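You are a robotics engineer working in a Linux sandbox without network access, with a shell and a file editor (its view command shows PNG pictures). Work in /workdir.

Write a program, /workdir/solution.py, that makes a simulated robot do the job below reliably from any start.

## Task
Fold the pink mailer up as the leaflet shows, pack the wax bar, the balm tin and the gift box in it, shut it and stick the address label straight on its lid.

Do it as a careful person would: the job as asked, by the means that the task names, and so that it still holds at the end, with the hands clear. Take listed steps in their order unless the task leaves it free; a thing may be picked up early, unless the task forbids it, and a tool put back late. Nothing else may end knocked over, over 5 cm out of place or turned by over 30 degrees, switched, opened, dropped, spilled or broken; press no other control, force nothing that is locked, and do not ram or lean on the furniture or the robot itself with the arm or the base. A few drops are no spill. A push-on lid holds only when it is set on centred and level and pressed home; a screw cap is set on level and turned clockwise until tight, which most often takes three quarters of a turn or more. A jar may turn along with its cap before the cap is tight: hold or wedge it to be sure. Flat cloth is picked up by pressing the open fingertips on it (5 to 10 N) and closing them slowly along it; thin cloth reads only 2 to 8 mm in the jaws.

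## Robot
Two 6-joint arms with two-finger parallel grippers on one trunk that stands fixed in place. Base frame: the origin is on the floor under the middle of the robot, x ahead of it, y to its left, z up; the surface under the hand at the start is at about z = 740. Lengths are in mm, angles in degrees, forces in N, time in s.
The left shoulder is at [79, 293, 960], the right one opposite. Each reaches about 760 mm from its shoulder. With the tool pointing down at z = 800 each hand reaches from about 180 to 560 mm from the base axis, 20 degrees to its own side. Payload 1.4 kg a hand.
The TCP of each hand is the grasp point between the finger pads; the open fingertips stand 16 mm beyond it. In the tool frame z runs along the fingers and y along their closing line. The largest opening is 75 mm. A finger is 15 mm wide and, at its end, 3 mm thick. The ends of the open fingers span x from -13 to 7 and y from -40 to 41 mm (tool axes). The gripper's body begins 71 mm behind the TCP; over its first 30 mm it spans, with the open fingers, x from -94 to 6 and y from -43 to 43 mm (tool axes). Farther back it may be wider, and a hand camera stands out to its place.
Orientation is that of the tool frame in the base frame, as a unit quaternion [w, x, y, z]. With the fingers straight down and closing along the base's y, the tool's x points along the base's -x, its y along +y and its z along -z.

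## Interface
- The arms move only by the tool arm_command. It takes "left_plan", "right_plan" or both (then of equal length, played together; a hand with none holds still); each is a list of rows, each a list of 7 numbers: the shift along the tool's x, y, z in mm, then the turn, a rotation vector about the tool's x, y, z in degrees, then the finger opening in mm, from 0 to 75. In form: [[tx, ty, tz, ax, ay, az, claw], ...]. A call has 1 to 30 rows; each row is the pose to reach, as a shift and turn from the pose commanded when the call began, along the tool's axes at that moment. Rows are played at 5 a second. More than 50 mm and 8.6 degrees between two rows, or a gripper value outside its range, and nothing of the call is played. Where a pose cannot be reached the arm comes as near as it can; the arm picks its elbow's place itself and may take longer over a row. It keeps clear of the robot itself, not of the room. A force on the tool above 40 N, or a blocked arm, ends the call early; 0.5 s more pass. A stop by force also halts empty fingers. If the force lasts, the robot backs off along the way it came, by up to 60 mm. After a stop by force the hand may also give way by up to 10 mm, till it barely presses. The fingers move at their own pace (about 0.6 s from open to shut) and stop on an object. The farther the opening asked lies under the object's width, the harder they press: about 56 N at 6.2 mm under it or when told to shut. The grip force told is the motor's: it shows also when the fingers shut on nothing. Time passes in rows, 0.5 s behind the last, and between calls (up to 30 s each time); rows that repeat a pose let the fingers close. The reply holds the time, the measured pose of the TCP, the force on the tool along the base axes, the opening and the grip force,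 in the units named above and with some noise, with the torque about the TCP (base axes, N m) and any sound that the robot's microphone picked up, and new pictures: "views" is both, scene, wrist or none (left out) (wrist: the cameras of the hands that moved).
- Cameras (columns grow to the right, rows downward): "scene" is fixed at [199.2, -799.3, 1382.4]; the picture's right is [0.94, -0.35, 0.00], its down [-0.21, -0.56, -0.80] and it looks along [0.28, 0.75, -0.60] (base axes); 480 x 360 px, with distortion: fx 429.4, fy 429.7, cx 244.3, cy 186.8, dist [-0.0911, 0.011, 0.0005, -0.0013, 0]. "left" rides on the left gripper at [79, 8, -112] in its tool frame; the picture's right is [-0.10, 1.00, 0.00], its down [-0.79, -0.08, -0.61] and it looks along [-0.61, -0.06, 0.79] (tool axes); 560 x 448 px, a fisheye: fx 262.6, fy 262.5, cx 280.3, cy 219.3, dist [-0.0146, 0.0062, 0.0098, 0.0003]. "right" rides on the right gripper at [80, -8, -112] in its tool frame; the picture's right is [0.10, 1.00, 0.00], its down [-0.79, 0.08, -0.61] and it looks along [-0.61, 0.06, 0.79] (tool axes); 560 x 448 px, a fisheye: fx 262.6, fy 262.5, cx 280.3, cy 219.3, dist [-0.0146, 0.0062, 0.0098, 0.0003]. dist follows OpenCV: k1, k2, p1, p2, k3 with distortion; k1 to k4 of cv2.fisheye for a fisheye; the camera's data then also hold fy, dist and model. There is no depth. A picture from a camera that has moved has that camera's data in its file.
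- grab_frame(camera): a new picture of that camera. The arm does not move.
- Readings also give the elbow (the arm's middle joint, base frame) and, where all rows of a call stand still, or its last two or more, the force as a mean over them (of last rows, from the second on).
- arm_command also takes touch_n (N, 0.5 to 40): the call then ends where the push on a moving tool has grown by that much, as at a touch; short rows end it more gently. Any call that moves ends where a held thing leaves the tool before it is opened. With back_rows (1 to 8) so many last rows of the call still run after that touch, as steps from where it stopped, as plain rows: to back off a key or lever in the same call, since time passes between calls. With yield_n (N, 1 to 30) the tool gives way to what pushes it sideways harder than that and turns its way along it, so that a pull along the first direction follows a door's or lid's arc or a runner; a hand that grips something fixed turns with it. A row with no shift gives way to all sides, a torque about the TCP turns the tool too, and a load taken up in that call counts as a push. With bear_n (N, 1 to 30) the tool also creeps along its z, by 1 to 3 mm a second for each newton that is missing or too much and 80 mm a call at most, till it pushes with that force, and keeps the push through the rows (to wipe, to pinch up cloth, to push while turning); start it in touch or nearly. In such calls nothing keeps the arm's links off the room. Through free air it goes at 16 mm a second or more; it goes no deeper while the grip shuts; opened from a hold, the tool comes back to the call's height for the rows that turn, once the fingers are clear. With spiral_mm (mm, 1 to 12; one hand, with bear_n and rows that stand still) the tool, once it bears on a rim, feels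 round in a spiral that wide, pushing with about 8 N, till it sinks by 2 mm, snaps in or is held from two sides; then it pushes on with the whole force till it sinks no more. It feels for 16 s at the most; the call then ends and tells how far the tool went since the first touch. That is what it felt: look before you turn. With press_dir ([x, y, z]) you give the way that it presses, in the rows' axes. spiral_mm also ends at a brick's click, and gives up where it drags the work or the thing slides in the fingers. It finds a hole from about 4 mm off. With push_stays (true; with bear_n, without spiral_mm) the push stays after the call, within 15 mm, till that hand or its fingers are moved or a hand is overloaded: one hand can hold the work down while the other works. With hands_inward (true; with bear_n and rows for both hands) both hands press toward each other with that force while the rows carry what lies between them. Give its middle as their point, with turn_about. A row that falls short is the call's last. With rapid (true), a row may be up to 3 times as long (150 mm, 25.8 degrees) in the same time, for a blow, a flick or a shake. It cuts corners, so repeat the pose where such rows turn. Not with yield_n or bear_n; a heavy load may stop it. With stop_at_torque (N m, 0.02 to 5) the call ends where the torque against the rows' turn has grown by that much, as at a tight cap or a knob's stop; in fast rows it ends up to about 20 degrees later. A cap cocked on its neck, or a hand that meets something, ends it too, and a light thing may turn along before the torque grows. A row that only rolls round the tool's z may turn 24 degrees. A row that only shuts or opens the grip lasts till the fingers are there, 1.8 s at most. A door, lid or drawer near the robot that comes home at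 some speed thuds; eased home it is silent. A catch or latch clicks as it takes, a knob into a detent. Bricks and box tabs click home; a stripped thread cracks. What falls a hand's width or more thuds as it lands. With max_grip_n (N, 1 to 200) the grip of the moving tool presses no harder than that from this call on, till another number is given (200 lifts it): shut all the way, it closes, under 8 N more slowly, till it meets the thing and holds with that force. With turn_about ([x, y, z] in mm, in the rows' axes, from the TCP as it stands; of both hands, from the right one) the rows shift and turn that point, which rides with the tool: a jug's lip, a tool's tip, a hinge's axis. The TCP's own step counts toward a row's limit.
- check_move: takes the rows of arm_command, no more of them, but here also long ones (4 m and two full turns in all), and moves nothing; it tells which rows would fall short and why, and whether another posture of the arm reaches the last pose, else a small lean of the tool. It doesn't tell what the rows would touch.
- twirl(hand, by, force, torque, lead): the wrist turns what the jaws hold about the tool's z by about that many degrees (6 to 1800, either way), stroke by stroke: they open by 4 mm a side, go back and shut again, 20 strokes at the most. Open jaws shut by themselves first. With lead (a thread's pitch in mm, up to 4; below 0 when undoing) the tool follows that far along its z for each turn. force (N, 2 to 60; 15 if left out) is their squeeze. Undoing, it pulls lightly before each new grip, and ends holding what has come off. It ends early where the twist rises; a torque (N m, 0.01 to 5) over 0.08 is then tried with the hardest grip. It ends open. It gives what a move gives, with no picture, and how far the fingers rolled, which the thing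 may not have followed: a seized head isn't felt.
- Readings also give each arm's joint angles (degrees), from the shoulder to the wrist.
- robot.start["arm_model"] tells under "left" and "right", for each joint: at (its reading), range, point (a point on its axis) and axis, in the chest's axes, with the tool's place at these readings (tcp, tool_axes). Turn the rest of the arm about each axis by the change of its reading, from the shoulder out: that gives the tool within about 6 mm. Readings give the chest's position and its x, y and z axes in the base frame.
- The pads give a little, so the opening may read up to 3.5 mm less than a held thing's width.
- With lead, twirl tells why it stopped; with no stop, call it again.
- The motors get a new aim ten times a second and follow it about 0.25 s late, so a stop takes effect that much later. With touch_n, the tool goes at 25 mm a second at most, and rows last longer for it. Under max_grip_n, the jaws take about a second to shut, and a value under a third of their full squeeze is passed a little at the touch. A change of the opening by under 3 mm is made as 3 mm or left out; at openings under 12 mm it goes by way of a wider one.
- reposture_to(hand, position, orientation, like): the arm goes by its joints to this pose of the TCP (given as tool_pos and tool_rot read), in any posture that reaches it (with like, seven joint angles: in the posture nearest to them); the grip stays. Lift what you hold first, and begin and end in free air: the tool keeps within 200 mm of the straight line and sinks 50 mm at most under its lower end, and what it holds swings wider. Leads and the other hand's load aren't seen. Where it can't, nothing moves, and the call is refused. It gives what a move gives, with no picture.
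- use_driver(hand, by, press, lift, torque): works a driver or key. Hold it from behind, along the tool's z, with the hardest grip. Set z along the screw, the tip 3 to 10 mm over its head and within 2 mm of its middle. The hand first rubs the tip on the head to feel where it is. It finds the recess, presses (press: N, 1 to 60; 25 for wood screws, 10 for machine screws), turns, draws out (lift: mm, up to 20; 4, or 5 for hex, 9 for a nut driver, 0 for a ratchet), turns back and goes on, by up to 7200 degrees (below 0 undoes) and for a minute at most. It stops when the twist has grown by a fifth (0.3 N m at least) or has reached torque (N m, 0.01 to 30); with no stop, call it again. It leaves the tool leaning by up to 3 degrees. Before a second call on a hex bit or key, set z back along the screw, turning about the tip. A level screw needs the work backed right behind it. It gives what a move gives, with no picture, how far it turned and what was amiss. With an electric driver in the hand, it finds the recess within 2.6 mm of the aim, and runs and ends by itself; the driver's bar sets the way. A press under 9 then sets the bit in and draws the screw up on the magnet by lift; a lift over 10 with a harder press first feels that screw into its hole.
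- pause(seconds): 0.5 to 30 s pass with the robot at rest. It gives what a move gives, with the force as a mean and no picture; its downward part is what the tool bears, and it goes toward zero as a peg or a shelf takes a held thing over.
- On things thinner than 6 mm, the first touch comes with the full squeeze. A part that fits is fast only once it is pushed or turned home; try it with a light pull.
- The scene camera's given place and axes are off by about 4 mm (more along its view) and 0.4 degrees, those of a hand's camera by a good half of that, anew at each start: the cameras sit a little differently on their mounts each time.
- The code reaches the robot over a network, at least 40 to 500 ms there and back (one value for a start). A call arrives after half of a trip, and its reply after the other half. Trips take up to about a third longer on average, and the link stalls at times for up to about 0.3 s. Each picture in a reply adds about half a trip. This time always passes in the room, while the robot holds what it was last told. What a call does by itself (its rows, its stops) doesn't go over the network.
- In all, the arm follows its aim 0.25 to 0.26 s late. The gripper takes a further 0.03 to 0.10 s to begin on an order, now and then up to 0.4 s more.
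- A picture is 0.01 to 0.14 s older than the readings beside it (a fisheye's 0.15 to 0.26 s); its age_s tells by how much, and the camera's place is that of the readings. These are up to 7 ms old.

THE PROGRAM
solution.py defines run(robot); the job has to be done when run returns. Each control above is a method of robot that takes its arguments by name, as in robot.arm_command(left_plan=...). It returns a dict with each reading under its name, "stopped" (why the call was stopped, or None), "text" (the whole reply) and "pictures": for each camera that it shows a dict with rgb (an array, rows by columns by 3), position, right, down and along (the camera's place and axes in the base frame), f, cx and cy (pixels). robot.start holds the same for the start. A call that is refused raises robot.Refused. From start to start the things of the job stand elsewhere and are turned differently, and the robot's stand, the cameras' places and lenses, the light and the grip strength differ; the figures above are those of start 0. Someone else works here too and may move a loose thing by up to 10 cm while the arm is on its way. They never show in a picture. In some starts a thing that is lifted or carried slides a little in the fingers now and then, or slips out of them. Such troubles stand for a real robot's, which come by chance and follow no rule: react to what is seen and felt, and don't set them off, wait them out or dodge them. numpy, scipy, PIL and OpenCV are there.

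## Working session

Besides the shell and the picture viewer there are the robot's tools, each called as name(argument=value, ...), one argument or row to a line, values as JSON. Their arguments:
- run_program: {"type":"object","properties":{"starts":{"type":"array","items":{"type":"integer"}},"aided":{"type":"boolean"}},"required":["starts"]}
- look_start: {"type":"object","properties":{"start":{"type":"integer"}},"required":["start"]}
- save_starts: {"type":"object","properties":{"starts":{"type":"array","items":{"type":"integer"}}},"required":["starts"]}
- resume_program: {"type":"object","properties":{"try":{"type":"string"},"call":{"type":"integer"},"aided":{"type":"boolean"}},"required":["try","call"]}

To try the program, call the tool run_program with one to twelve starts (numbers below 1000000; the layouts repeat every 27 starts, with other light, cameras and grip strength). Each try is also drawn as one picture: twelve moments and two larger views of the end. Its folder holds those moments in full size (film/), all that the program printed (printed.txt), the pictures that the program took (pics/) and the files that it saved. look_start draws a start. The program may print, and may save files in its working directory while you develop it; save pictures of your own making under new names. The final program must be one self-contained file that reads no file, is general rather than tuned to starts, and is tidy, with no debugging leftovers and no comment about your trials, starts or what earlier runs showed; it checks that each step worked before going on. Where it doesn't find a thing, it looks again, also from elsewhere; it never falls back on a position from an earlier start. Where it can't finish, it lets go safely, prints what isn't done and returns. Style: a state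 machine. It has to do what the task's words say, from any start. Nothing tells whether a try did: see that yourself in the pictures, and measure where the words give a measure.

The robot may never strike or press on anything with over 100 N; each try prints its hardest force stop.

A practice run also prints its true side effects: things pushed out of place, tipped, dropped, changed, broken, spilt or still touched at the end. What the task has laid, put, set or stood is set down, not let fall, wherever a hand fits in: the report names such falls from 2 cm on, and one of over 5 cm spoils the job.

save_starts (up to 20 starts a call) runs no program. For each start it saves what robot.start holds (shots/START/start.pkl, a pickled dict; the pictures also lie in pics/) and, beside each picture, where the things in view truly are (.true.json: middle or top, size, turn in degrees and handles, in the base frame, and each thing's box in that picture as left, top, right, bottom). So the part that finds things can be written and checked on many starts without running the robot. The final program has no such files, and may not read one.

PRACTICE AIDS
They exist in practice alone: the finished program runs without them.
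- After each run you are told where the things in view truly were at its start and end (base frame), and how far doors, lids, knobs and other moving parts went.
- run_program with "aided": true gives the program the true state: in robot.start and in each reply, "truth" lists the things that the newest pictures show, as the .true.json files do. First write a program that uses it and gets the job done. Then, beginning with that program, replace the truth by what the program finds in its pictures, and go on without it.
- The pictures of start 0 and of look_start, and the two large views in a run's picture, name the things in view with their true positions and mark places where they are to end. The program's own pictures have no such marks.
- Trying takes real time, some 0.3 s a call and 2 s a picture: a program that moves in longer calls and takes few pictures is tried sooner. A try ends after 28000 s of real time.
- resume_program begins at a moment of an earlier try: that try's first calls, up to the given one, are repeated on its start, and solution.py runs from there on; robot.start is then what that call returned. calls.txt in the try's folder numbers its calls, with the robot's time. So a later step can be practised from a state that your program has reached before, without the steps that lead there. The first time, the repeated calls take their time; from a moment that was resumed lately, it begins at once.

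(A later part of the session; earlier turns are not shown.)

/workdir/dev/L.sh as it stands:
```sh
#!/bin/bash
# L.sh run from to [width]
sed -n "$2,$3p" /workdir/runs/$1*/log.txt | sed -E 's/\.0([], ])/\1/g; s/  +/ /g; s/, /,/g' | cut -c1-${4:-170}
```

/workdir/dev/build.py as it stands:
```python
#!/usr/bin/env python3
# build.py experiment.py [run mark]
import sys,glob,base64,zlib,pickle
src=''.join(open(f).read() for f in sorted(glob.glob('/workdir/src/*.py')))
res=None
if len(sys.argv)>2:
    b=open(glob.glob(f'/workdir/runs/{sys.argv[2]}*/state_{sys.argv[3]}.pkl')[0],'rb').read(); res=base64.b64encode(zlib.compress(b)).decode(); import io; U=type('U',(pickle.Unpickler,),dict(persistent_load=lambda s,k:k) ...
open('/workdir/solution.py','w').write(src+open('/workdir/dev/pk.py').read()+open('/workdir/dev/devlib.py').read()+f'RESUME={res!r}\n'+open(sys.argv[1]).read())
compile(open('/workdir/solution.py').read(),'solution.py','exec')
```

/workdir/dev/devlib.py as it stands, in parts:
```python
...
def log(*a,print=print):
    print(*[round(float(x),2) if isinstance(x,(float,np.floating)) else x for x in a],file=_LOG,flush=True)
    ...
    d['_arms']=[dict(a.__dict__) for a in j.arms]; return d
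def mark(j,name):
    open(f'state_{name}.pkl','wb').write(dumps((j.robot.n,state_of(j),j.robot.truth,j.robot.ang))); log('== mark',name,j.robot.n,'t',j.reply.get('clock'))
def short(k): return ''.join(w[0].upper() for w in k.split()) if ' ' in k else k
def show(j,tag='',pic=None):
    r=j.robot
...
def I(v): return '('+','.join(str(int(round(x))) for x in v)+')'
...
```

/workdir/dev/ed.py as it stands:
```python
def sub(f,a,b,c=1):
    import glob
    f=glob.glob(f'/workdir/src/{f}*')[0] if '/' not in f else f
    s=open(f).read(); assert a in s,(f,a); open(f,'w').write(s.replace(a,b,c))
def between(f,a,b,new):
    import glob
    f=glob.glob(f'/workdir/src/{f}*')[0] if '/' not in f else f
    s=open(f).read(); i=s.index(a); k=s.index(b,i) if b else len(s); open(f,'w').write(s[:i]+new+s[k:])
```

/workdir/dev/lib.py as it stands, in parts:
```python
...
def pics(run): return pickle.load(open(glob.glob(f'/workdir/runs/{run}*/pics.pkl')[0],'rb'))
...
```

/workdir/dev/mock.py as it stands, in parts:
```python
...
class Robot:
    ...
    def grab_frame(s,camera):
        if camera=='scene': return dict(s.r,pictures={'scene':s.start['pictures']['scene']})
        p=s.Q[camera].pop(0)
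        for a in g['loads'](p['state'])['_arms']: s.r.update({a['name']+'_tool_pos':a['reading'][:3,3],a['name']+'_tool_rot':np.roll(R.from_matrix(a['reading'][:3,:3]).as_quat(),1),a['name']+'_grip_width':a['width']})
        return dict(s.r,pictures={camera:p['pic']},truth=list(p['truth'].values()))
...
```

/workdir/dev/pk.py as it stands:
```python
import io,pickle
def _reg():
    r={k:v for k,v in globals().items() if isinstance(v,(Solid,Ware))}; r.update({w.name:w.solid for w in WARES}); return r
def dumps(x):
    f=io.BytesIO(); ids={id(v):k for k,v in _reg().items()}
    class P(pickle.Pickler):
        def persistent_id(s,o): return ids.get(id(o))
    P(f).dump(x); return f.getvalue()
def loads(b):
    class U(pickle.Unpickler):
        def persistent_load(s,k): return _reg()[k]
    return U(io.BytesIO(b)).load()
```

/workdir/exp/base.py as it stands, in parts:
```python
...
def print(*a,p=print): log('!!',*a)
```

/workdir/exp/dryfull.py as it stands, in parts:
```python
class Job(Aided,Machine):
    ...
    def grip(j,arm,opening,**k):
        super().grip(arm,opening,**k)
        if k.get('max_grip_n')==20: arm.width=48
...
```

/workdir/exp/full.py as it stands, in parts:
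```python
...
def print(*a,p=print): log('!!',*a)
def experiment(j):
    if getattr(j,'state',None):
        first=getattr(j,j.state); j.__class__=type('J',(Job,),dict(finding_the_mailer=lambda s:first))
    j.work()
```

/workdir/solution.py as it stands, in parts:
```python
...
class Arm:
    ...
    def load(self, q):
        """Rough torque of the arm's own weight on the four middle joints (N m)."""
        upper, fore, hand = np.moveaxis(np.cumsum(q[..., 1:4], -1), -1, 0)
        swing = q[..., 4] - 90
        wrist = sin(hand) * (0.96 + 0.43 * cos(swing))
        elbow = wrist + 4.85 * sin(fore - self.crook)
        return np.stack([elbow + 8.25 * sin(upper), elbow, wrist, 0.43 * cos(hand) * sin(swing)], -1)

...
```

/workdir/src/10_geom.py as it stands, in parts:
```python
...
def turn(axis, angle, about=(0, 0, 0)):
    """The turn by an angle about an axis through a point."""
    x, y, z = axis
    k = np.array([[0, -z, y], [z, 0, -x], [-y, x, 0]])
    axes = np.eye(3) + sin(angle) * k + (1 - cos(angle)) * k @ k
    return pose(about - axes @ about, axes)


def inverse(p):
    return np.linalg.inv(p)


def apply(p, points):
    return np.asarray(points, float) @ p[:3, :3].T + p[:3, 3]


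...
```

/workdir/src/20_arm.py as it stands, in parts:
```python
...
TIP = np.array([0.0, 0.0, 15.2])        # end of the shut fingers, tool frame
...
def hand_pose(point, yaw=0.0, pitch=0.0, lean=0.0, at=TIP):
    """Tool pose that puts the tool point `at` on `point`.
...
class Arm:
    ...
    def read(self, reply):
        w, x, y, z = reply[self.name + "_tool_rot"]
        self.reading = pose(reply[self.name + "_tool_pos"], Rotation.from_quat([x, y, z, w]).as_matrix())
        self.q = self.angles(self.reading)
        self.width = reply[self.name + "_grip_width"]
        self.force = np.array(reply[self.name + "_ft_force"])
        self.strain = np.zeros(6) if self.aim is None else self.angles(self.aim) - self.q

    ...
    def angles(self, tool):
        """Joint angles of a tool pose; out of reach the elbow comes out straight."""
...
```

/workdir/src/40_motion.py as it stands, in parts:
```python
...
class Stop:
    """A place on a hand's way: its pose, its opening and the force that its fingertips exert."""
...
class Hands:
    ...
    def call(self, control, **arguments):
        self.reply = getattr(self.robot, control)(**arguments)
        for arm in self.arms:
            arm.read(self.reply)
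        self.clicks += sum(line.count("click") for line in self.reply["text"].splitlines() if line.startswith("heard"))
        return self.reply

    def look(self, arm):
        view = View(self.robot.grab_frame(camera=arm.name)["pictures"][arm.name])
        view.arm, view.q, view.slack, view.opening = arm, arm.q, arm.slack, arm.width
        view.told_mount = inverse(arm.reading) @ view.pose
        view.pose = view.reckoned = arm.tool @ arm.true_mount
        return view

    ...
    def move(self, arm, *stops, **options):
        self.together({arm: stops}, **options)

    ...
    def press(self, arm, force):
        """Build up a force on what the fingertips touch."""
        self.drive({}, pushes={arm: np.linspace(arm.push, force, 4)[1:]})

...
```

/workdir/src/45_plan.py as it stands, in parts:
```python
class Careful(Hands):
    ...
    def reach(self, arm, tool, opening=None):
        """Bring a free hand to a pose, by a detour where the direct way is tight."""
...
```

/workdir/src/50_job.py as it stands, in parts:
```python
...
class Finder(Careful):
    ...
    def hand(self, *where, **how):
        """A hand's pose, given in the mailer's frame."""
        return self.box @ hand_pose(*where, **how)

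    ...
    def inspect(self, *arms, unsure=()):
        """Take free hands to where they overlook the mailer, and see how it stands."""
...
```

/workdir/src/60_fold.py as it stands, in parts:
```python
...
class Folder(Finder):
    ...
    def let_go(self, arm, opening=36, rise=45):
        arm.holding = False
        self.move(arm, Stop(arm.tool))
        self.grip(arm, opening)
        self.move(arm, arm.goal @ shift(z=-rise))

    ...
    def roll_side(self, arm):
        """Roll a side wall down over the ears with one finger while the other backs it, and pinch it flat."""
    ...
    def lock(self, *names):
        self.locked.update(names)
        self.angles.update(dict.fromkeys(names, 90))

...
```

```bash
cd /workdir && sed -i "s|+f'RESUME={res!r}\\\\n'+open(sys.argv\[1\]).read())|+f'RESUME={res!r}\\\\n'+open('/workdir/exp/base.py').read()+open(sys.argv[1]).read())|" dev/build.py && python3 - <<'E'
s=open('/workdir/exp/full.py').read()
open('/workdir/exp/full.py','w').write(s[s.index('def experiment'):])
E
grep -c base.py dev/build.py; cat dev/d.sh; head -c 1500 exp/dryfull.py
cat > exp/e1.py <<'E'
def st(j,tag,a):
    r=j.robot; B=inverse(j.box); s=a.name
    log(r.n,tag,*[f'{short(k)}={r.ang[k]}' for k in ('front','back',s+' outer',s+' top',s+' inner',s+' front ear',s+' back ear') if k in r.fresh],I(apply(B@a.tool,TIP)),I(a.force),a.width)
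def experiment(j):
    a=j.left
    j.roll_side(a); mark(j,'rolled'); st(j,'rolled',a)
    home = {f"{a.name} {part}": 90 for part in ("outer", "top", "inner")}
    j.grip(a,13)
    j.move(a, Stop(j.hand((32, a.side * 89, 18), 0, 48), None, -3 * Z, home), stride=4); st(j,'on',a)
    j.grip(a,0,max_grip_n=6); j.call('pause',seconds=1); st(j,'light',a)
    for f in (8,12,16,20,24,28):
        j.press(a,-f*Z); j.call('pause',seconds=1); st(j,f,a)
        if j.clicks: break
    j.look(j.right); j.look(a); j.robot.grab_frame(camera='scene')
E
python3 dev/build.py exp/e1.py 054_start5 rolling_the_left_wall; ls runs/054_start5/ | head -30 | tr '\n' ' '
```

```text
1
#!/bin/bash
cd /workdir; python3 dev/dry.py exp/dryfull.py "$@" 2>&1 | cut -c1-140 | grep -v "^gripped\|^down\|^over\|nix/store\|~~\|\^^\|\[\]$"
class Job(Aided,Machine):
    TRIES=1; robot=type('R',(),dict(Refused=KeyboardInterrupt))
    def reached(j,state): mark(j,state.__name__ if state else 'end'); state and state.__name__[:9] in('raising_t','rolling_t','leaning_t') and j.B!=j.box[1,3] and (print('   box',j.box[:2,3]),setattr(j,'B',j.box[1,3]))
    def track(j,unsure=()): j.observe()
    def sight(j,a): return None
    def located(*a): pass
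    def finding_the_mailer(j): return j.finding_the_other_things
    def locate(j,s,w):
        at=j.wares.setdefault(w,j.true_at(w.name)); j.things[w.name]=w.solid,at; return True
    def grip(j,arm,opening,**k):
        super().grip(arm,opening,**k)
        if k.get('max_grip_n')==20: arm.width=48
    def check_load(j,a,w): pass
def fit_outline(s,c,k,at,sp): return at,1
def experiment(j):
    global find_feeder; find_feeder=lambda s:(j.true_at('address label')@turn(Z,90),2)
    j.__dict__.update(locked=set(),wares={},packed=set(),label=None,label_in_hand=None,touched=set(),B=0); j.work()
LIM.update(hands=8,joint=4,room=4,card=0,finger=-99)
resume at call 229
calls.txt film film.png log.txt pics pics.pkl printed.txt solution.py state_None.pkl state_changing_hands.pkl state_end.pkl state_finding_the_other_things.pkl state_folding_the_left_ears.pkl state_folding_the_right_ears.pkl state_lifting_the_back_wall.pkl state_placing_the_blank.pkl state_raising_the_front_wall.pkl state_raising_the_left_side.pkl state_raising_the_right_side.pkl state_rolling_the_left_wall.pkl state_standing_the_walls_upright.pkl 
```

```bash
cd /workdir && python3 - <<'E'
import sys; sys.path.insert(0,'dev')
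from ed import *
sub('/workdir/dev/devlib.py',"def mark(j,name):\n","def mark(j,name):\n    import os\n    while os.path.exists(f'state_{name}.pkl'): name+='+'\n")
open('/workdir/dev/build.py','w').write('''#!/usr/bin/env python3
# build.py experiment.py [run mark]
import sys,glob,base64,zlib,pickle,io
src=''.join(open(f).read() for f in sorted(glob.glob('/workdir/src/*.py')))
res=None
if len(sys.argv)>2:
    if sys.argv[3].isdigit():
        sys.path.insert(0,'/workdir/dev'); import lib
        p=[p for p in pickle.load(open(glob.glob(f'/workdir/runs/{sys.argv[2]}*/pics.pkl')[0],'rb')) if p['n']==int(sys.argv[3])][0]
        b=lib.dumps((p['n'],lib.loads(p['state']),p['truth'],p['ang']))
    else: b=open(glob.glob(f'/workdir/runs/{sys.argv[2]}*/state_{sys.argv[3]}.pkl')[0],'rb').read()
    res=base64.b64encode(zlib.compress(b)).decode(); U=type('U',(pickle.Unpickler,),dict(persistent_load=lambda s,k:k)); print('resume at call',U(io.BytesIO(b)).load()[0])
open('/workdir/solution.py','w').write(src+''.join(open('/workdir/'+f).read() for f in ('dev/pk.py','dev/devlib.py','exp/base.py'))+f'RESUME={res!r}\\n'+open(sys.argv[1]).read())
compile(open('/workdir/solution.py').read(),'solution.py','exec')
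''')
E
sed -i 's/^    a=j.left$/    a=j.left; j.track(["back","left outer"])/' exp/e1.py; python3 dev/build.py exp/e1.py 054_start5 188
```

```text
resume at call 188
```

resume_program(
  try="054_start5",
  call=188,
  aided=true,
)

```text
start 5: the program ran to its end; ended at 542 s after 25 calls; force stops 0; side effects: order box right front ear is still touched; order box right back ear is still touched; order box left side is still touched; order box left inner is still touched; order box left roll is still touched; picture: runs/055_start5/film.png
truly, at the start (base frame, mm): pink mailer middle [426.0, -121.0, 741.0], turned -109.0 degrees; wax bar middle [521.0, 218.0, 753.0], turned -119.0 degrees; pink mailer inside top [430.0, -123.0, 743.0], turned -109.0 degrees; balm tin middle [442.0, 256.0, 753.0], turned -108.0 degrees; gift box middle [601.0, 180.0, 753.0], turned -112.0 degrees; address label middle [473.0, -466.0, 815.0], turned -75.0 degrees; label feeder middle [510.0, -456.0, 777.0], turned -75.0 degrees; pink mailer right inner wall middle [363.0, -308.0, 741.0], turned to 0.0 degrees (shut 90.0, open 0.0); pink mailer right wall top middle [375.0, -275.0, 741.0], turned to 0.0 degrees (shut 90.0, open 0.0); pink mailer right outer wall middle [386.0, -241.0, 741.0], turned to -0.0 degrees (shut 90.0, open 0.0); pink mailer right back ear middle [473.0, -258.0, 741.0], turned to 0.0 degrees (shut 90.0, open 0.0); pink mailer right front ear middle [306.0, -203.0, 741.0], turned to -0.0 degrees (shut 90.0, open 0.0); orange t-shirt middle [661.0, -669.0, 770.0], its own corners (two of the hem, then the upper outer ends) [[673.0, -701.0, 749.0], [679.0, -675.0, 741.0], [748.0, -611.0, 741.0], [562.0, -696.0, 742.0]], the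 middle of its top edge [645.0, -626.0, 742.0], 22% lying open; pink mailer right lid wing middle [560.0, -278.0, 741.0], turned to 0.0 degrees (shut 90.0, open 0.0); order tray middle [521.0, 218.0, 744.0], turned -116.0 degrees
truly, at the end (base frame, mm): pink mailer middle [409.0, -14.0, 741.0], turned -91.0 degrees; wax bar middle [521.0, 218.0, 753.0], turned -119.0 degrees; pink mailer inside top [413.0, -14.0, 743.0], turned -91.0 degrees; balm tin middle [442.0, 256.0, 753.0], turned -108.0 degrees; gift box middle [601.0, 180.0, 753.0], turned -112.0 degrees; address label middle [473.0, -466.0, 815.0], turned -75.0 degrees; pink mailer left back ear middle [445.0, 75.0, 775.0], turned to 89.6 degrees (shut 90.0, open 0.0); pink mailer left outer wall middle [411.0, 79.0, 774.0], turned to 90.1 degrees (shut 90.0, open 0.0); pink mailer left inner wall middle [411.0, 73.0, 777.0], turned to 112.8 degrees (shut 90.0, open 0.0); pink mailer right front ear middle [376.0, -103.0, 772.0], turned to 91.0 degrees (shut 90.0, open 0.0); pink mailer right outer wall middle [406.0, -138.0, 753.0], turned to 21.3 degrees (shut 90.0, open 0.0); pink mailer right back ear middle [441.0, -104.0, 775.0], turned to 91.1 degrees (shut 90.0, open 0.0); pink mailer left wall top middle [411.0, 76.0, 808.0], turned to 67.2 degrees (shut 90.0, open 0.0); pink mailer left front ear middle [380.0, 77.0, 772.0], turned to 89.6 degrees (shut 90.0, open 0.0); pink mailer right wall top middle [405.0, -171.0, 766.0], turned to 1.0 degrees (shut 90.0, open 0.0); pink mailer back wall middle [468.0, -15.0, 774.0], turned to 84.8 degrees (shut 90.0, open 0.0)
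truly, parts that move: pink mailer right inner wall turns from 90 (shut) to 0 (open) degrees: 0 at the start, -0.9 to 4 on the way, 1 at the end; pink mailer right wall top turns from 90 (shut) to 0 (open) degrees: 0 at the start, -0.8 to 5.2 on the way, 1 at the end; pink mailer right outer wall turns from 90 (shut) to 0 (open) degrees: -0 at the start, -0 to 53.1 on the way, 21.3 at the end; pink mailer right back ear turns from 90 (shut) to 0 (open) degrees: 0 at the start, 0 to 142.8 on the way, 91.1 at the end; pink mailer right front ear turns from 90 (shut) to 0 (open) degrees: -0 at the start, -16.4 to 141.9 on the way, 91 at the end; pink mailer right lid wing turns from 90 (shut) to 0 (open) degrees: 0 at the start, 0 to 0 on the way, 0 at the end; pink mailer left front ear turns from 90 (shut) to 0 (open) degrees: -0 at the start, -16.4 to 141 on the way, 89.6 at the end; pink mailer left inner wall turns from 90 (shut) to 0 (open) degrees: 0 at the start, 0 to 115.1 on the way, 112.8 at the end
```

```bash
cd /workdir && dev/L.sh 055 1 40
```

```text
[190] seen (409,-12,0) [2.4 0.7 0.3] sh0.99 front=92/92 back=86/85 LFE=87 LBE=83 LO=39 RFE=86/90 RBE=74/90 RO=22/21
[194] upright [408,-13,741] -1 0 front=92 back=85 LBE=90 LO=90 LT=7 LI=6 RFE=91 RBE=91 RO=21 | l (29,90,119) (-2,-1,0) F(0,1,0) w10 r (1,-89,11) (-4,-1,0) F(-1,-2,15) w2
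[195] rolled [409,-14,741] -2 0 front=91 LFE=90 LT=62 LI=109 | l (51,84,48) (20,-4,24) F(1,1,4) w13
[196] pinched [409,-14,741] -1 0 LT=65 LI=115 | l (52,86,48) (20,-3,23) F(-1,0,5) w9
== mark rolled 196 t 518.7
196 rolled front=91.1457628381751 back=84.85723544211577 LO=90.2 LT=64.7 LI=115.1 LFE=89.7 LBE=89.8 (52,86,48) (-1,0,5) 8.7
198 on front=91.1457628381751 back=84.8 LO=90 LT=65.7 LI=112.2 LFE=89.6 LBE=89.6 (38,85,23) (1,0,7) 12.7
200 light front=91.1457628381751 back=84.8 LO=90.1 LT=67 LI=113 LFE=89.6 LBE=89.7 (39,85,23) (0,0,7) 8.7
202 8 front=91.1457628381751 back=84.8 LO=90.1 LT=67 LI=113 LFE=89.6 LBE=89.7 (39,85,23) (1,-2,10) 8.7
204 12 front=91.1457628381751 back=84.8 LO=90.1 LT=67 LI=113 LFE=89.6 LBE=89.7 (38,85,22) (2,0,13) 8.7
206 16 front=91.1457628381751 back=84.8 LO=90.1 LT=67 LI=113 LFE=89.6 LBE=89.7 (38,84,21) (1,-1,17) 8.7
208 20 front=91.1457628381751 back=84.8 LO=90.1 LT=67.1 LI=112.9 LFE=89.6 LBE=89.6 (38,83,21) (2,-1,21) 8.7
210 24 front=91.1457628381751 back=84.8 LO=90.1 LT=67.1 LI=112.9 LFE=89.6 LBE=89.6 (37,82,18) (3,0,23) 8.7
 ! 211 left hand out of reach,approached as far as the arm can: row 3 (row 3: the arm would meet the robot's body; short by 10 mm and 2 degrees)
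 File "solution.py",line 1118,in press
 self.drive({},pushes={arm: np.linspace(arm.push,force,4)[1:]})
 File "solution.py",line 1079,in drive
 raise (Slipped if slipped else Trouble)(f"the arm was stopped: {why}")
<run_path>.Trouble: the arm was stopped: out of reach

!! CRASH
== mark end 213 t 541.8
real 155.51 cpu 7.46 pics 2
```

```bash
cd /workdir && cat > exp/e1.py <<'E'
def st(j,tag,a):
    r=j.robot; B=inverse(j.box); s=a.name; T=B@a.tool
    log(r.n,tag,*[f'{short(k)}={r.ang[k]:.1f}' for k in ('front','back',s+' outer',s+' top',s+' inner') if k in r.fresh],I(apply(T,TIP)),I(apply(T,(6,0,-71))),I(a.force),a.width)
def experiment(j):
    a=j.left; b=j.right
    home = {f"{a.name} {part}": 90 for part in ("outer", "top", "inner")}
    j.angles.update(home)
    j.grip(a,13)
    j.move(a, Stop(j.hand((32, a.side * 89, 18), 0, 48), None, -3 * Z, home), stride=4); st(j,'on',a)
    j.press(a,-12*Z); st(j,12,a)
    j.let_go(b,rise=70); j.reach(b,j.hand((-30,-30,95),90,40),75); j.look(b); st(j,'free',a)
    j.reach(b,j.hand((-110,-10,50),65,40),75); j.look(b); mark(j,'free')
    for f in (16,20,24):
        j.press(a,-f*Z); st(j,f,a)
        for y in (85,93,89):
            j.move(a, Stop(j.hand((32, a.side * y, 18), 0, 48), None, -f * Z, home), stride=2); st(j,y,a)
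        if j.clicks: break
    j.look(b)
E
python3 dev/build.py exp/e1.py 055 rolled
```

```text
resume at call 196
```

resume_program(
  try="055_start5",
  call=196,
  aided=true,
)

```text
start 5: the program ran to its end; ended at 562 s after 27 calls; force stops 0; side effects: order box left inner is still touched; order box left roll is still touched; picture: runs/056_start5/film.png
truly, at the start (base frame, mm): pink mailer middle [426.0, -121.0, 741.0], turned -109.0 degrees; wax bar middle [521.0, 218.0, 753.0], turned -119.0 degrees; pink mailer inside top [430.0, -123.0, 743.0], turned -109.0 degrees; balm tin middle [442.0, 256.0, 753.0], turned -108.0 degrees; gift box middle [601.0, 180.0, 753.0], turned -112.0 degrees; address label middle [473.0, -466.0, 815.0], turned -75.0 degrees; label feeder middle [510.0, -456.0, 777.0], turned -75.0 degrees; pink mailer right inner wall middle [363.0, -308.0, 741.0], turned to 0.0 degrees (shut 90.0, open 0.0); pink mailer right wall top middle [375.0, -275.0, 741.0], turned to 0.0 degrees (shut 90.0, open 0.0); pink mailer right outer wall middle [386.0, -241.0, 741.0], turned to -0.0 degrees (shut 90.0, open 0.0); pink mailer right back ear middle [473.0, -258.0, 741.0], turned to 0.0 degrees (shut 90.0, open 0.0); pink mailer right front ear middle [306.0, -203.0, 741.0], turned to -0.0 degrees (shut 90.0, open 0.0); orange t-shirt middle [661.0, -669.0, 770.0], its own corners (two of the hem, then the upper outer ends) [[673.0, -701.0, 749.0], [679.0, -675.0, 741.0], [748.0, -611.0, 741.0], [562.0, -696.0, 742.0]], the middle of its top edge [645.0, -626.0, 742.0], 22% lying open; pink mailer right lid wing middle [560.0, -278.0, 741.0], turned to 0.0 degrees (shut 90.0, open 0.0); order tray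 middle [521.0, 218.0, 744.0], turned -116.0 degrees
truly, at the end (base frame, mm): pink mailer middle [403.0, -12.0, 742.0], turned -91.0 degrees; wax bar middle [521.0, 218.0, 753.0], turned -119.0 degrees; pink mailer inside top [407.0, -12.0, 743.0], turned -91.0 degrees; balm tin middle [442.0, 256.0, 753.0], turned -108.0 degrees; gift box middle [601.0, 180.0, 753.0], turned -112.0 degrees; address label middle [473.0, -466.0, 815.0], turned -75.0 degrees; pink mailer left back ear middle [440.0, 78.0, 776.0], turned to 89.5 degrees (shut 90.0, open 0.0); pink mailer left outer wall middle [405.0, 82.0, 774.0], turned to 89.7 degrees (shut 90.0, open 0.0); pink mailer left inner wall middle [405.0, 74.0, 777.0], turned to 107.1 degrees (shut 90.0, open 0.0); pink mailer left wall top middle [405.0, 79.0, 808.0], turned to 70.2 degrees (shut 90.0, open 0.0); pink mailer left front ear middle [374.0, 79.0, 772.0], turned to 89.5 degrees (shut 90.0, open 0.0); pink mailer front wall middle [348.0, -11.0, 774.0], turned to 91.2 degrees (shut 90.0, open 0.0); pink mailer back wall middle [464.0, -12.0, 774.0], turned to 82.4 degrees (shut 90.0, open 0.0); pink mailer left lid wing middle [478.0, 94.0, 860.0], turned to 0.0 degrees (shut 90.0, open 0.0); pink mailer right front ear middle [371.0, -103.0, 772.0], turned to 84.5 degrees (shut 90.0, open 0.0); pink mailer lid middle [476.0, -12.0, 860.0], turned to -0.6 degrees (shut 90.0, open 0.0)
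truly, parts that move: pink mailer right inner wall turns from 90 (shut) to 0 (open) degrees: 0 at the start, 0 to 1 on the way, 1 at the end; pink mailer right wall top turns from 90 (shut) to 0 (open) degrees: 0 at the start, 0 to 1 on the way, 1 at the end; pink mailer right outer wall turns from 90 (shut) to 0 (open) degrees: -0 at the start, -0 to 21.3 on the way, 18.2 at the end; pink mailer right back ear turns from 90 (shut) to 0 (open) degrees: 0 at the start, 0 to 91.2 on the way, 72.8 at the end; pink mailer right front ear turns from 90 (shut) to 0 (open) degrees: -0 at the start, -0 to 91 on the way, 84.5 at the end; pink mailer right lid wing turns from 90 (shut) to 0 (open) degrees: 0 at the start, 0 to 0 on the way, 0 at the end; pink mailer front wall turns from 90 (shut) to 0 (open) degrees: 92.4 at the start, 91.2 to 92.4 on the way, 91.2 at the end; pink mailer back wall turns from 90 (shut) to 0 (open) degrees: 85.1 at the start, 82.2 to 85.1 on the way, 82.4 at the end
```

```bash
cd /workdir && dev/L.sh 056 1 40; cat dev/t22.py; python3 dev/t22.py 1 2 0,0,560,448 056:0,1
```

```text
198 on front=91.1 back=84.8 LO=90 LT=66.3 LI=111.7 (39,85,23) (-31,87,75) (1,0,6) 12.7
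199 12 front=91.1 back=84.8 LO=89.9 LT=69.2 LI=108.5 (38,83,22) (-31,86,74) (5,-1,13) 12.7
206 free front=91.3 back=82.4 LO=89.8 LT=69.5 LI=107.9 (37,83,21) (-31,86,74) (3,-1,17) 12.7
== mark free 210 t 544.1
211 16 front=91.3 back=82.4 LO=89.8 LT=69.6 LI=107.8 (36,83,20) (-32,86,73) (4,-1,19) 12.4
212 85 front=91.3 back=82.4 LO=89.8 LT=69.6 LI=107.8 (35,84,19) (-32,86,73) (3,4,19) 13.3
213 93 front=91.3 back=82.4 LO=89.8 LT=69.6 LI=107.7 (29,87,18) (-37,90,73) (5,-3,13) 12.4
214 89 front=91.3 back=82.4 LO=89.8 LT=69.7 LI=107.6 (30,86,17) (-36,88,73) (0,1,23) 13.0
215 20 front=91.3 back=82.4 LO=89.8 LT=69.7 LI=107.7 (29,85,15) (-37,88,71) (6,0,25) 13.0
216 85 front=91.3 back=82.4 LO=89.8 LT=69.7 LI=107.7 (27,87,13) (-38,88,69) (3,3,25) 13.3
217 93 front=91.3 back=82.4 LO=89.8 LT=69.6 LI=107.8 (29,86,18) (-37,90,73) (6,-3,18) 12.4
218 89 front=91.2 back=82.4 LO=89.8 LT=69.8 LI=107.5 (27,86,13) (-38,89,70) (3,0,24) 12.4
219 24 front=91.2 back=82.4 LO=89.8 LT=69.7 LI=107.6 (27,85,13) (-38,87,69) (7,0,27) 12.4
220 85 front=91.2 back=82.4 LO=89.8 LT=69.8 LI=107.6 (26,85,11) (-39,87,69) (3,2,29) 13.0
221 93 front=91.2 back=82.4 LO=89.8 LT=69.7 LI=107.6 (27,84,17) (-38,89,73) (7,-3,21) 12.4
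222 89 front=91.2 back=82.4 LO=89.8 LT=70.2 LI=107.1 (25,84,12) (-39,88,69) (4,0,27) 12.4
== mark end 223 t 561.3
real 101.18 cpu 3.18 pics 3
# t22.py scale cols x0,y0,x1,y1 run:i,i ...
exec(open('/workdir/dev/lib.py').read())
s=float(sys.argv[1]); c=(np.array(eval(sys.argv[3]))*s).astype(int); ims=[]
for a in sys.argv[4:]:
    r,ii=a.split(':'); P=pics(r)
    for i in ii.split(','): ims.append(bright(View(P[int(i)]['pic']),s,1)[c[1]:c[3],c[0]:c[2]])
save(ims,int(sys.argv[2]))
```

View /workdir/v/a.png

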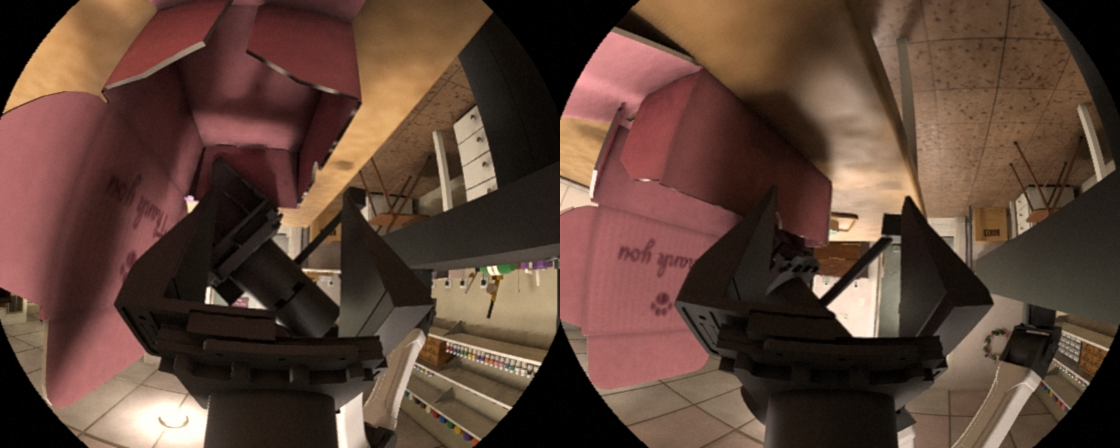

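```bash
cd /workdir && python3 - <<'E'
s=open('exp/e1.py').read()
s=s[:s.index('def experiment')]+'''def experiment(j):
    a=j.left; b=j.right
    home = {f"{a.name} {part}": 90 for part in ("outer", "top", "inner")}
    j.grip(a,14)
    j.move(a, Stop(j.hand((32, a.side * 89, 18), 0, 48), None, -3 * Z, home), stride=4); st(j,'on',a); mark(j,'on')
    j.grip(a,10); st(j,'ten',a)
    for f in (6,9,12,15,18,21,24):
        j.press(a,-f*Z); st(j,f,a)
        if j.clicks: break
'''
open('exp/e1.py','w').write(s)
E
python3 dev/build.py exp/e1.py 055 rolled
```

```text
resume at call 196
```

resume_program(
  try="055_start5",
  call=196,
  aided=true,
)

```text
start 5: the program ran to its end; ended at 531 s after 10 calls; force stops 0; side effects: order box right front ear is still touched; order box right back ear is still touched; order box left side is still touched; order box left inner is still touched; order box left roll is still touched; picture: runs/057_start5/film.png
truly, at the start (base frame, mm): pink mailer middle [426.0, -121.0, 741.0], turned -109.0 degrees; wax bar middle [521.0, 218.0, 753.0], turned -119.0 degrees; pink mailer inside top [430.0, -123.0, 743.0], turned -109.0 degrees; balm tin middle [442.0, 256.0, 753.0], turned -108.0 degrees; gift box middle [601.0, 180.0, 753.0], turned -112.0 degrees; address label middle [473.0, -466.0, 815.0], turned -75.0 degrees; label feeder middle [510.0, -456.0, 777.0], turned -75.0 degrees; pink mailer right inner wall middle [363.0, -308.0, 741.0], turned to 0.0 degrees (shut 90.0, open 0.0); pink mailer right wall top middle [375.0, -275.0, 741.0], turned to 0.0 degrees (shut 90.0, open 0.0); pink mailer right outer wall middle [386.0, -241.0, 741.0], turned to -0.0 degrees (shut 90.0, open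 0.0); pink mailer right back ear middle [473.0, -258.0, 741.0], turned to 0.0 degrees (shut 90.0, open 0.0); pink mailer right front ear middle [306.0, -203.0, 741.0], turned to -0.0 degrees (shut 90.0, open 0.0); orange t-shirt middle [661.0, -669.0, 770.0], its own corners (two of the hem, then the upper outer ends) [[673.0, -701.0, 749.0], [679.0, -675.0, 741.0], [748.0, -611.0, 741.0], [562.0, -696.0, 742.0]], the middle of its top edge [645.0, -626.0, 742.0], 22% lying open; pink mailer right lid wing middle [560.0, -278.0, 741.0], turned to 0.0 degrees (shut 90.0, open 0.0); order tray middle [521.0, 218.0, 744.0], turned -116.0 degrees
truly, at the end (base frame, mm): pink mailer middle [409.0, -14.0, 741.0], turned -91.0 degrees; wax bar middle [521.0, 218.0, 753.0], turned -119.0 degrees; balm tin middle [442.0, 256.0, 753.0], turned -108.0 degrees; gift box middle [601.0, 180.0, 753.0], turned -112.0 degrees; address label middle [473.0, -466.0, 815.0], turned -75.0 degrees; pink mailer left back ear middle [445.0, 75.0, 775.0], turned to 89.5 degrees (shut 90.0, open 0.0); pink mailer left outer wall middle [411.0, 79.0, 774.0], turned to 89.9 degrees (shut 90.0, open 0.0); pink mailer left inner wall middle [411.0, 73.0, 777.0], turned to 109.3 degrees (shut 90.0, open 0.0); pink mailer right front ear middle [376.0, -103.0, 772.0], turned to 91.0 degrees (shut 90.0, open 0.0); pink mailer right outer wall middle [406.0, -138.0, 753.0], turned to 21.3 degrees (shut 90.0, open 0.0); pink mailer right back ear middle [441.0, -104.0, 775.0], turned to 91.1 degrees (shut 90.0, open 0.0); pink mailer left wall top middle [411.0, 76.0, 808.0], turned to 70.2 degrees (shut 90.0, open 0.0); pink mailer left front ear middle [380.0, 77.0, 772.0], turned to 89.5 degrees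 (shut 90.0, open 0.0); pink mailer right wall top middle [405.0, -171.0, 766.0], turned to 1.0 degrees (shut 90.0, open 0.0); pink mailer back wall middle [468.0, -15.0, 774.0], turned to 84.8 degrees (shut 90.0, open 0.0); pink mailer left lid wing middle [479.0, 90.0, 861.0], turned to 0.0 degrees (shut 90.0, open 0.0)
truly, parts that move: pink mailer right inner wall turns from 90 (shut) to 0 (open) degrees: 0 at the start, 0 to 1 on the way, 1 at the end; pink mailer right wall top turns from 90 (shut) to 0 (open) degrees: 0 at the start, 0 to 1 on the way, 1 at the end; pink mailer right outer wall turns from 90 (shut) to 0 (open) degrees: -0 at the start, -0 to 21.3 on the way, 21.3 at the end; pink mailer right back ear turns from 90 (shut) to 0 (open) degrees: 0 at the start, 0 to 91.1 on the way, 91.1 at the end; pink mailer right front ear turns from 90 (shut) to 0 (open) degrees: -0 at the start, -0 to 91 on the way, 91 at the end; pink mailer right lid wing turns from 90 (shut) to 0 (open) degrees: 0 at the start, 0 to 0 on the way, 0 at the end; pink mailer left wall top turns from 90 (shut) to 0 (open) degrees: 64.7 at the start, 60.8 to 70.2 on the way, 70.2 at the end; pink mailer left inner wall turns from 90 (shut) to 0 (open) degrees: 115.1 at the start, 108.5 to 115.1 on the way, 109.3 at the end
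```

```bash
cd /workdir && dev/L.sh 057 1 40
```

```text
198 on front=91.1 back=84.8 LO=90 LT=65.9 LI=111.2 (39,85,23) (-31,87,75) (1,-1,6) 13.6
== mark on 198 t 521.2
199 ten front=91.1 back=84.8 LO=90.1 LT=67.2 LI=112.7 (38,85,23) (-31,87,75) (1,0,6) 9.6
200 6 front=91.1 back=84.8 LO=90.1 LT=67.3 LI=112.6 (38,84,23) (-31,86,75) (3,0,8) 9.6
201 9 front=91.1 back=84.8 LO=90.1 LT=67.7 LI=112 (38,84,22) (-31,87,74) (3,-1,11) 9.6
202 12 front=91.1 back=84.8 LO=90 LT=68.3 LI=111.5 (38,83,22) (-31,86,74) (4,-2,13) 9.6
203 15 front=91.1 back=84.8 LO=90 LT=68.9 LI=110.7 (36,84,20) (-32,87,73) (4,0,18) 9.6
204 18 front=91.1 back=84.8 LO=89.9 LT=69.6 LI=110 (37,84,20) (-31,87,73) (4,-2,20) 9.6
205 21 front=91.1 back=84.8 LO=89.9 LT=69.9 LI=109.6 (36,84,17) (-32,87,71) (5,-2,22) 9.6
206 24 front=91.1 back=84.8 LO=89.9 LT=70.2 LI=109.3 (35,82,16) (-32,86,69) (6,-4,25) 9.6
== mark end 206 t 531.1
real 37.9 cpu 1.95 pics 0
```

```bash
cd /workdir && python3 - <<'E'
s=open('exp/e1.py').read()
s=s[:s.index('def experiment')]+'''def experiment(j):
    a=j.left; b=j.right
    j.press(a,0*Z); j.let_go(b); st(j,'free',a); j.inspect(b)
    for a in j.arms:
        if a is b:
            j.lock(*[f"left {p}" for p in ("outer","top","inner","front ear","back ear")])
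            j.move(j.left, Stop(j.left.tool,13), Stop(j.hand((10, 89.8, 42), 0, 48)), stride=6); j.grip(j.left,0); j.press(j.left,-8*Z); j.inspect(b)
            j.roll_side(a); j.grip(a,14); j.move(a, Stop(j.hand((32, a.side * 89, 18), 0, 48), None, -3 * Z), stride=4); st(j,'on',a); j.clicks=0
        j.grip(a,11); st(j,'11',a)
        for f in (3,6,9,12,15,18,21):
            j.press(a,-f*Z); st(j,f,a)
            if j.clicks: break
'''
open('exp/e1.py','w').write(s)
E
python3 dev/build.py exp/e1.py 057 on
```

```text
resume at call 198
```

resume_program(
  try="057_start5",
  call=198,
  aided=true,
)

```text
start 5: the program ran to its end; ended at 602 s after 44 calls; force stops 0; side effects: order box right side is still touched; order box right inner is still touched; order box left side is still touched; order box left inner is still touched; order box right roll is still touched; picture: runs/058_start5/film.png
truly, at the start (base frame, mm): pink mailer middle [426.0, -121.0, 741.0], turned -109.0 degrees; wax bar middle [521.0, 218.0, 753.0], turned -119.0 degrees; pink mailer inside top [430.0, -123.0, 743.0], turned -109.0 degrees; balm tin middle [442.0, 256.0, 753.0], turned -108.0 degrees; gift box middle [601.0, 180.0, 753.0], turned -112.0 degrees; address label middle [473.0, -466.0, 815.0], turned -75.0 degrees; label feeder middle [510.0, -456.0, 777.0], turned -75.0 degrees; pink mailer right inner wall middle [363.0, -308.0, 741.0], turned to 0.0 degrees (shut 90.0, open 0.0); pink mailer right wall top middle [375.0, -275.0, 741.0], turned to 0.0 degrees (shut 90.0, open 0.0); pink mailer right outer wall middle [386.0, -241.0, 741.0], turned to -0.0 degrees (shut 90.0, open 0.0); pink mailer right back ear middle [473.0, -258.0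, 741.0], turned to 0.0 degrees (shut 90.0, open 0.0); pink mailer right front ear middle [306.0, -203.0, 741.0], turned to -0.0 degrees (shut 90.0, open 0.0); orange t-shirt middle [661.0, -669.0, 770.0], its own corners (two of the hem, then the upper outer ends) [[673.0, -701.0, 749.0], [679.0, -675.0, 741.0], [748.0, -611.0, 741.0], [562.0, -696.0, 742.0]], the middle of its top edge [645.0, -626.0, 742.0], 22% lying open; pink mailer right lid wing middle [560.0, -278.0, 741.0], turned to 0.0 degrees (shut 90.0, open 0.0); order tray middle [521.0, 218.0, 744.0], turned -116.0 degrees
truly, at the end (base frame, mm): pink mailer middle [369.0, -7.0, 741.0], turned -91.0 degrees; wax bar middle [521.0, 218.0, 753.0], turned -119.0 degrees; balm tin middle [442.0, 256.0, 753.0], turned -108.0 degrees; gift box middle [601.0, 180.0, 753.0], turned -112.0 degrees; address label middle [473.0, -466.0, 815.0], turned -75.0 degrees; pink mailer right back ear middle [403.0, -98.0, 776.0], turned to 89.8 degrees (shut 90.0, open 0.0); pink mailer right outer wall middle [367.0, -100.0, 774.0], turned to 89.8 degrees (shut 90.0, open 0.0); pink mailer right inner wall middle [367.0, -93.0, 777.0], turned to 108.2 degrees (shut 90.0, open 0.0); pink mailer left outer wall middle [370.0, 86.0, 774.0], turned to 90.3 degrees (shut 90.0, open 0.0); pink mailer left inner wall middle [370.0, 80.0, 777.0], turned to 114.8 degrees (shut 90.0, open 0.0); pink mailer left wall top middle [370.0, 83.0, 808.0], turned to 65.0 degrees (shut 90.0, open 0.0); pink mailer right wall top middle [367.0, -97.0, 808.0], turned to 69.6 degrees (shut 90.0, open 0.0); pink mailer right front ear middle [333.0, -96.0, 775.0], turned to 89.5 degrees (shut 90.0, open 0.0); pink mailer left front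 ear middle [336.0, 84.0, 775.0], turned to 89.9 degrees (shut 90.0, open 0.0); pink mailer back wall middle [430.0, -8.0, 774.0], turned to 82.2 degrees (shut 90.0, open 0.0); pink mailer left lid wing middle [444.0, 98.0, 860.0], turned to 0.0 degrees (shut 90.0, open 0.0)
truly, parts that move: pink mailer right inner wall turns from 90 (shut) to 0 (open) degrees: 0 at the start, 0 to 113 on the way, 108.2 at the end; pink mailer right wall top turns from 90 (shut) to 0 (open) degrees: 0 at the start, 0 to 70.3 on the way, 69.6 at the end; pink mailer right outer wall turns from 90 (shut) to 0 (open) degrees: -0 at the start, -0 to 90.3 on the way, 89.8 at the end; pink mailer right back ear turns from 90 (shut) to 0 (open) degrees: 0 at the start, 0 to 91.2 on the way, 89.8 at the end; pink mailer right front ear turns from 90 (shut) to 0 (open) degrees: -0 at the start, -0 to 91 on the way, 89.5 at the end; pink mailer right lid wing turns from 90 (shut) to 0 (open) degrees: 0 at the start, 0 to 0 on the way, 0 at the end; pink mailer left wall top turns from 90 (shut) to 0 (open) degrees: 64.7 at the start, 60.8 to 69.4 on the way, 65 at the end; pink mailer left inner wall turns from 90 (shut) to 0 (open) degrees: 115.1 at the start, 108.5 to 115.4 on the way, 114.8 at the end
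```

```bash
cd /workdir && dev/L.sh 058 1 40
```

```text
202 free front=91.2 back=81.4 LO=89.9 LT=62.1 LI=112.2 (39,87,24) (-30,88,76) (0,0,-1) 13.9
[205] seen (412,-17,-1) [ 1.5 -5.9 0. ] sh0.84 front=93/91 back=82/81 LFE=89/90 LBE=83/90 LO=55/90 LT=1/62 LI=1/112 RFE=77 RBE=82 RO=20
206 11 front=91.2 back=81.4 LO=90.1 LT=62.3 LI=115.2 (36,93,24) (-34,93,76) (0,1,-1) 10.8
207 3 front=91.2 back=81.4 LO=90.1 LT=62.1 LI=115.4 (35,92,24) (-34,92,75) (2,1,5) 10.8
208 6 front=91.2 back=81.6 LO=90.1 LT=62.3 LI=115.3 (36,91,24) (-34,91,76) (1,-1,9) 10.8
209 9 front=91.2 back=81.6 LO=90.1 LT=62.9 LI=114.7 (36,92,23) (-33,92,75) (2,-2,12) 10.8
210 12 front=91.2 back=81.7 LO=90.1 LT=63.8 LI=113.9 (35,91,22) (-34,91,74) (3,-1,14) 10.8
211 15 front=91.1 back=81.9 LO=90 LT=65.8 LI=112.2 (33,91,21) (-35,92,73) (4,-2,18) 10.8
212 18 front=86.5 back=82 LO=89.9 LT=68 LI=110.3 (33,89,20) (-36,91,73) (4,-2,22) 10.8
213 21 front=86.2 back=82.2 LO=89.9 LT=69.4 LI=109 (32,88,18) (-36,90,72) (6,-2,23) 10.8
[218] seen (371,-13,-1) [ 1.6 -4.7 -0. ] sh0.98 front=88/86 LBE=90/90 LO=90/90 LT=90/66 LI=90/114 RFE=92 RBE=77
[221] seen (370,-9,-1) [-0. -1.4 -0.1] sh0.97 front=90/86
[225] upright [368,-8,744] -1 3 front=88 back=79 LFE=90 LBE=90 LO=90 LT=66 LI=114 RBE=90 RO=90 RT=7 RI=6 | l (34,89,23) (-18,7,-19) F(0,0,5) w8 r (31,-89,121) (-1,1,1) F(
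[226] rolled [368,-7,744] -1 3 RFE=90 RT=67 RI=108 | r (32,-87,27) (1,1,3) F(-1,0,1) w14
[227] pinched RI=113 | r (32,-89,27) (1,0,3) F(0,0,1) w8
229 on front=87.1 back=80.3 RO=89.6 RT=70.3 RI=105 (33,-86,26) (-35,-87,79) (-4,0,14) 13.6
230 11 front=87.1 back=80.3 RO=90.2 RT=68.8 RI=107.6 (33,-86,26) (-35,-87,78) (-6,-2,14) 11.8
231 3 front=87.1 back=80.3 RO=90.2 RT=68.9 RI=108.1 (33,-87,26) (-35,-88,78) (-5,-1,14) 11.5
232 6 front=87.1 back=80.8 RO=90.2 RT=68.9 RI=108.1 (34,-86,26) (-35,-87,78) (-6,-2,16) 11.5
233 9 front=85.4 back=82 RO=89.8 RT=69.5 RI=108.1 (33,-86,24) (-35,-87,76) (-2,0,18) 11.5
 ! 234 stopped in row 3 (right hand): the held thing left the tool; the commanded pose is now the measured one
237 12 front=85.4 back=82 RO=89.9 RT=69.5 RI=108.2 (33,-86,24) (-35,-87,76) (-1,-1,21) 11.2
238 15 front=85.4 back=82 RO=89.8 RT=69.6 RI=108.1 (32,-87,23) (-36,-88,76) (-2,0,25) 11.2
239 18 front=85.4 back=82 RO=89.8 RT=69.6 RI=108.1 (31,-88,20) (-37,-89,74) (-1,-1,26) 11.2
 ! 240 right hand out of reach,approached as far as the arm can: row 3 (row 3: the arm would meet the robot's body; short by 7 mm and 1 degrees)
 File "solution.py",line 1118,in press
 self.drive({},pushes={arm: np.linspace(arm.push,force,4)[1:]})
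 File "solution.py",line 1079,in drive
 raise (Slipped if slipped else Trouble)(f"the arm was stopped: {why}")
<run_path>.Trouble: the arm was stopped: out of reach

!! CRASH
== mark end 242 t 601.7
real 215.79 cpu 11.55 pics 6
```

```bash
cd /workdir && python3 - <<'E'
s=open('exp/e1.py').read()
s=s[:s.index('def experiment')].replace("('front','back',s+' outer'","(s+' outer'")+'''def experiment(j):
    a=j.left; b=j.right
    def go(lean,f,dy=0): j.move(a, Stop(j.box@turn(X,a.side*lean,(0,89,65))@hand_pose((32, a.side * 89+dy, 18), 0, 48), None, -f * Z), stride=2,twist=2)
    for w in (10.4,10.7):
        go(0,3); j.grip(a,15); j.grip(a,w); st(j,w,a)
        for f in (9,15,21):
            j.press(a,-f*Z); st(j,f,a)
            if j.clicks: return
    go(0,3); j.grip(a,14)
    for lean in (4,7,10):
        go(lean,3); st(j,('lean',lean),a)
        for f in (9,15,21):
            j.press(a,-f*Z); st(j,f,a)
            if j.clicks: return
'''
open('exp/e1.py','w').write(s)
E
python3 dev/build.py exp/e1.py 057 on
```

```text
resume at call 198
```

resume_program(
  try="057_start5",
  call=198,
  aided=true,
)

```text
start 5: the program ran to its end; ended at 556 s after 26 calls; force stops 0; side effects: order box right front ear is still touched; order box right back ear is still touched; order box left side is still touched; order box left inner is still touched; order box left roll is still touched; picture: runs/059_start5/film.png
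truly, at the start (base frame, mm): pink mailer middle [426.0, -121.0, 741.0], turned -109.0 degrees; wax bar middle [521.0, 218.0, 753.0], turned -119.0 degrees; pink mailer inside top [430.0, -123.0, 743.0], turned -109.0 degrees; balm tin middle [442.0, 256.0, 753.0], turned -108.0 degrees; gift box middle [601.0, 180.0, 753.0], turned -112.0 degrees; address label middle [473.0, -466.0, 815.0], turned -75.0 degrees; label feeder middle [510.0, -456.0, 777.0], turned -75.0 degrees; pink mailer right inner wall middle [363.0, -308.0, 741.0], turned to 0.0 degrees (shut 90.0, open 0.0); pink mailer right wall top middle [375.0, -275.0, 741.0], turned to 0.0 degrees (shut 90.0, open 0.0); pink mailer right outer wall middle [386.0, -241.0, 741.0], turned to -0.0 degrees (shut 90.0, open 0.0); pink mailer right back ear middle [473.0, -258.0, 741.0], turned to 0.0 degrees (shut 90.0, open 0.0); pink mailer right front ear middle [306.0, -203.0, 741.0], turned to -0.0 degrees (shut 90.0, open 0.0); orange t-shirt middle [661.0, -669.0, 770.0], its own corners (two of the hem, then the upper outer ends) [[673.0, -701.0, 749.0], [679.0, -675.0, 741.0], [748.0, -611.0, 741.0], [562.0, -696.0, 742.0]], the middle of its top edge [645.0, -626.0, 742.0], 22% lying open; pink mailer right lid wing middle [560.0, -278.0, 741.0], turned to 0.0 degrees (shut 90.0, open 0.0); order tray middle [521.0, 218.0, 744.0], turned -116.0 degrees
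truly, at the end (base frame, mm): pink mailer middle [407.0, -13.0, 741.0], turned -90.0 degrees; wax bar middle [521.0, 218.0, 753.0], turned -119.0 degrees; balm tin middle [442.0, 256.0, 753.0], turned -108.0 degrees; gift box middle [601.0, 180.0, 753.0], turned -112.0 degrees; address label middle [473.0, -466.0, 815.0], turned -75.0 degrees; pink mailer left outer wall middle [408.0, 81.0, 774.0], turned to 90.0 degrees (shut 90.0, open 0.0); pink mailer left back ear middle [442.0, 77.0, 775.0], turned to 89.6 degrees (shut 90.0, open 0.0); pink mailer left inner wall middle [408.0, 74.0, 777.0], turned to 110.2 degrees (shut 90.0, open 0.0); pink mailer right front ear middle [376.0, -102.0, 772.0], turned to 90.7 degrees (shut 90.0, open 0.0); pink mailer right outer wall middle [406.0, -136.0, 753.0], turned to 21.3 degrees (shut 90.0, open 0.0); pink mailer right back ear middle [441.0, -103.0, 775.0], turned to 90.5 degrees (shut 90.0, open 0.0); pink mailer left wall top middle [408.0, 77.0, 808.0], turned to 69.8 degrees (shut 90.0, open 0.0); pink mailer left front ear middle [377.0, 78.0, 772.0], turned to 89.6 degrees (shut 90.0, open 0.0); pink mailer right wall top middle [406.0, -170.0, 766.0], turned to 1.0 degrees (shut 90.0, open 0.0); pink mailer back wall middle [467.0, -13.0, 774.0], turned to 84.8 degrees (shut 90.0, open 0.0); pink mailer right inner wall middle [406.0, -202.0, 780.0], turned to 1.0 degrees (shut 90.0, open 0.0)
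truly, parts that move: pink mailer right inner wall turns from 90 (shut) to 0 (open) degrees: 0 at the start, 0 to 1 on the way, 1 at the end; pink mailer right wall top turns from 90 (shut) to 0 (open) degrees: 0 at the start, 0 to 1 on the way, 1 at the end; pink mailer right outer wall turns from 90 (shut) to 0 (open) degrees: -0 at the start, -0 to 21.3 on the way, 21.3 at the end; pink mailer right back ear turns from 90 (shut) to 0 (open) degrees: 0 at the start, 0 to 91.1 on the way, 90.5 at the end; pink mailer right front ear turns from 90 (shut) to 0 (open) degrees: -0 at the start, -0 to 91 on the way, 90.7 at the end; pink mailer right lid wing turns from 90 (shut) to 0 (open) degrees: 0 at the start, 0 to 0 on the way, 0 at the end; pink mailer left wall top turns from 90 (shut) to 0 (open) degrees: 64.7 at the start, 60.8 to 70.6 on the way, 69.8 at the end; pink mailer left inner wall turns from 90 (shut) to 0 (open) degrees: 115.1 at the start, 108.3 to 115.1 on the way, 110.2 at the end
```

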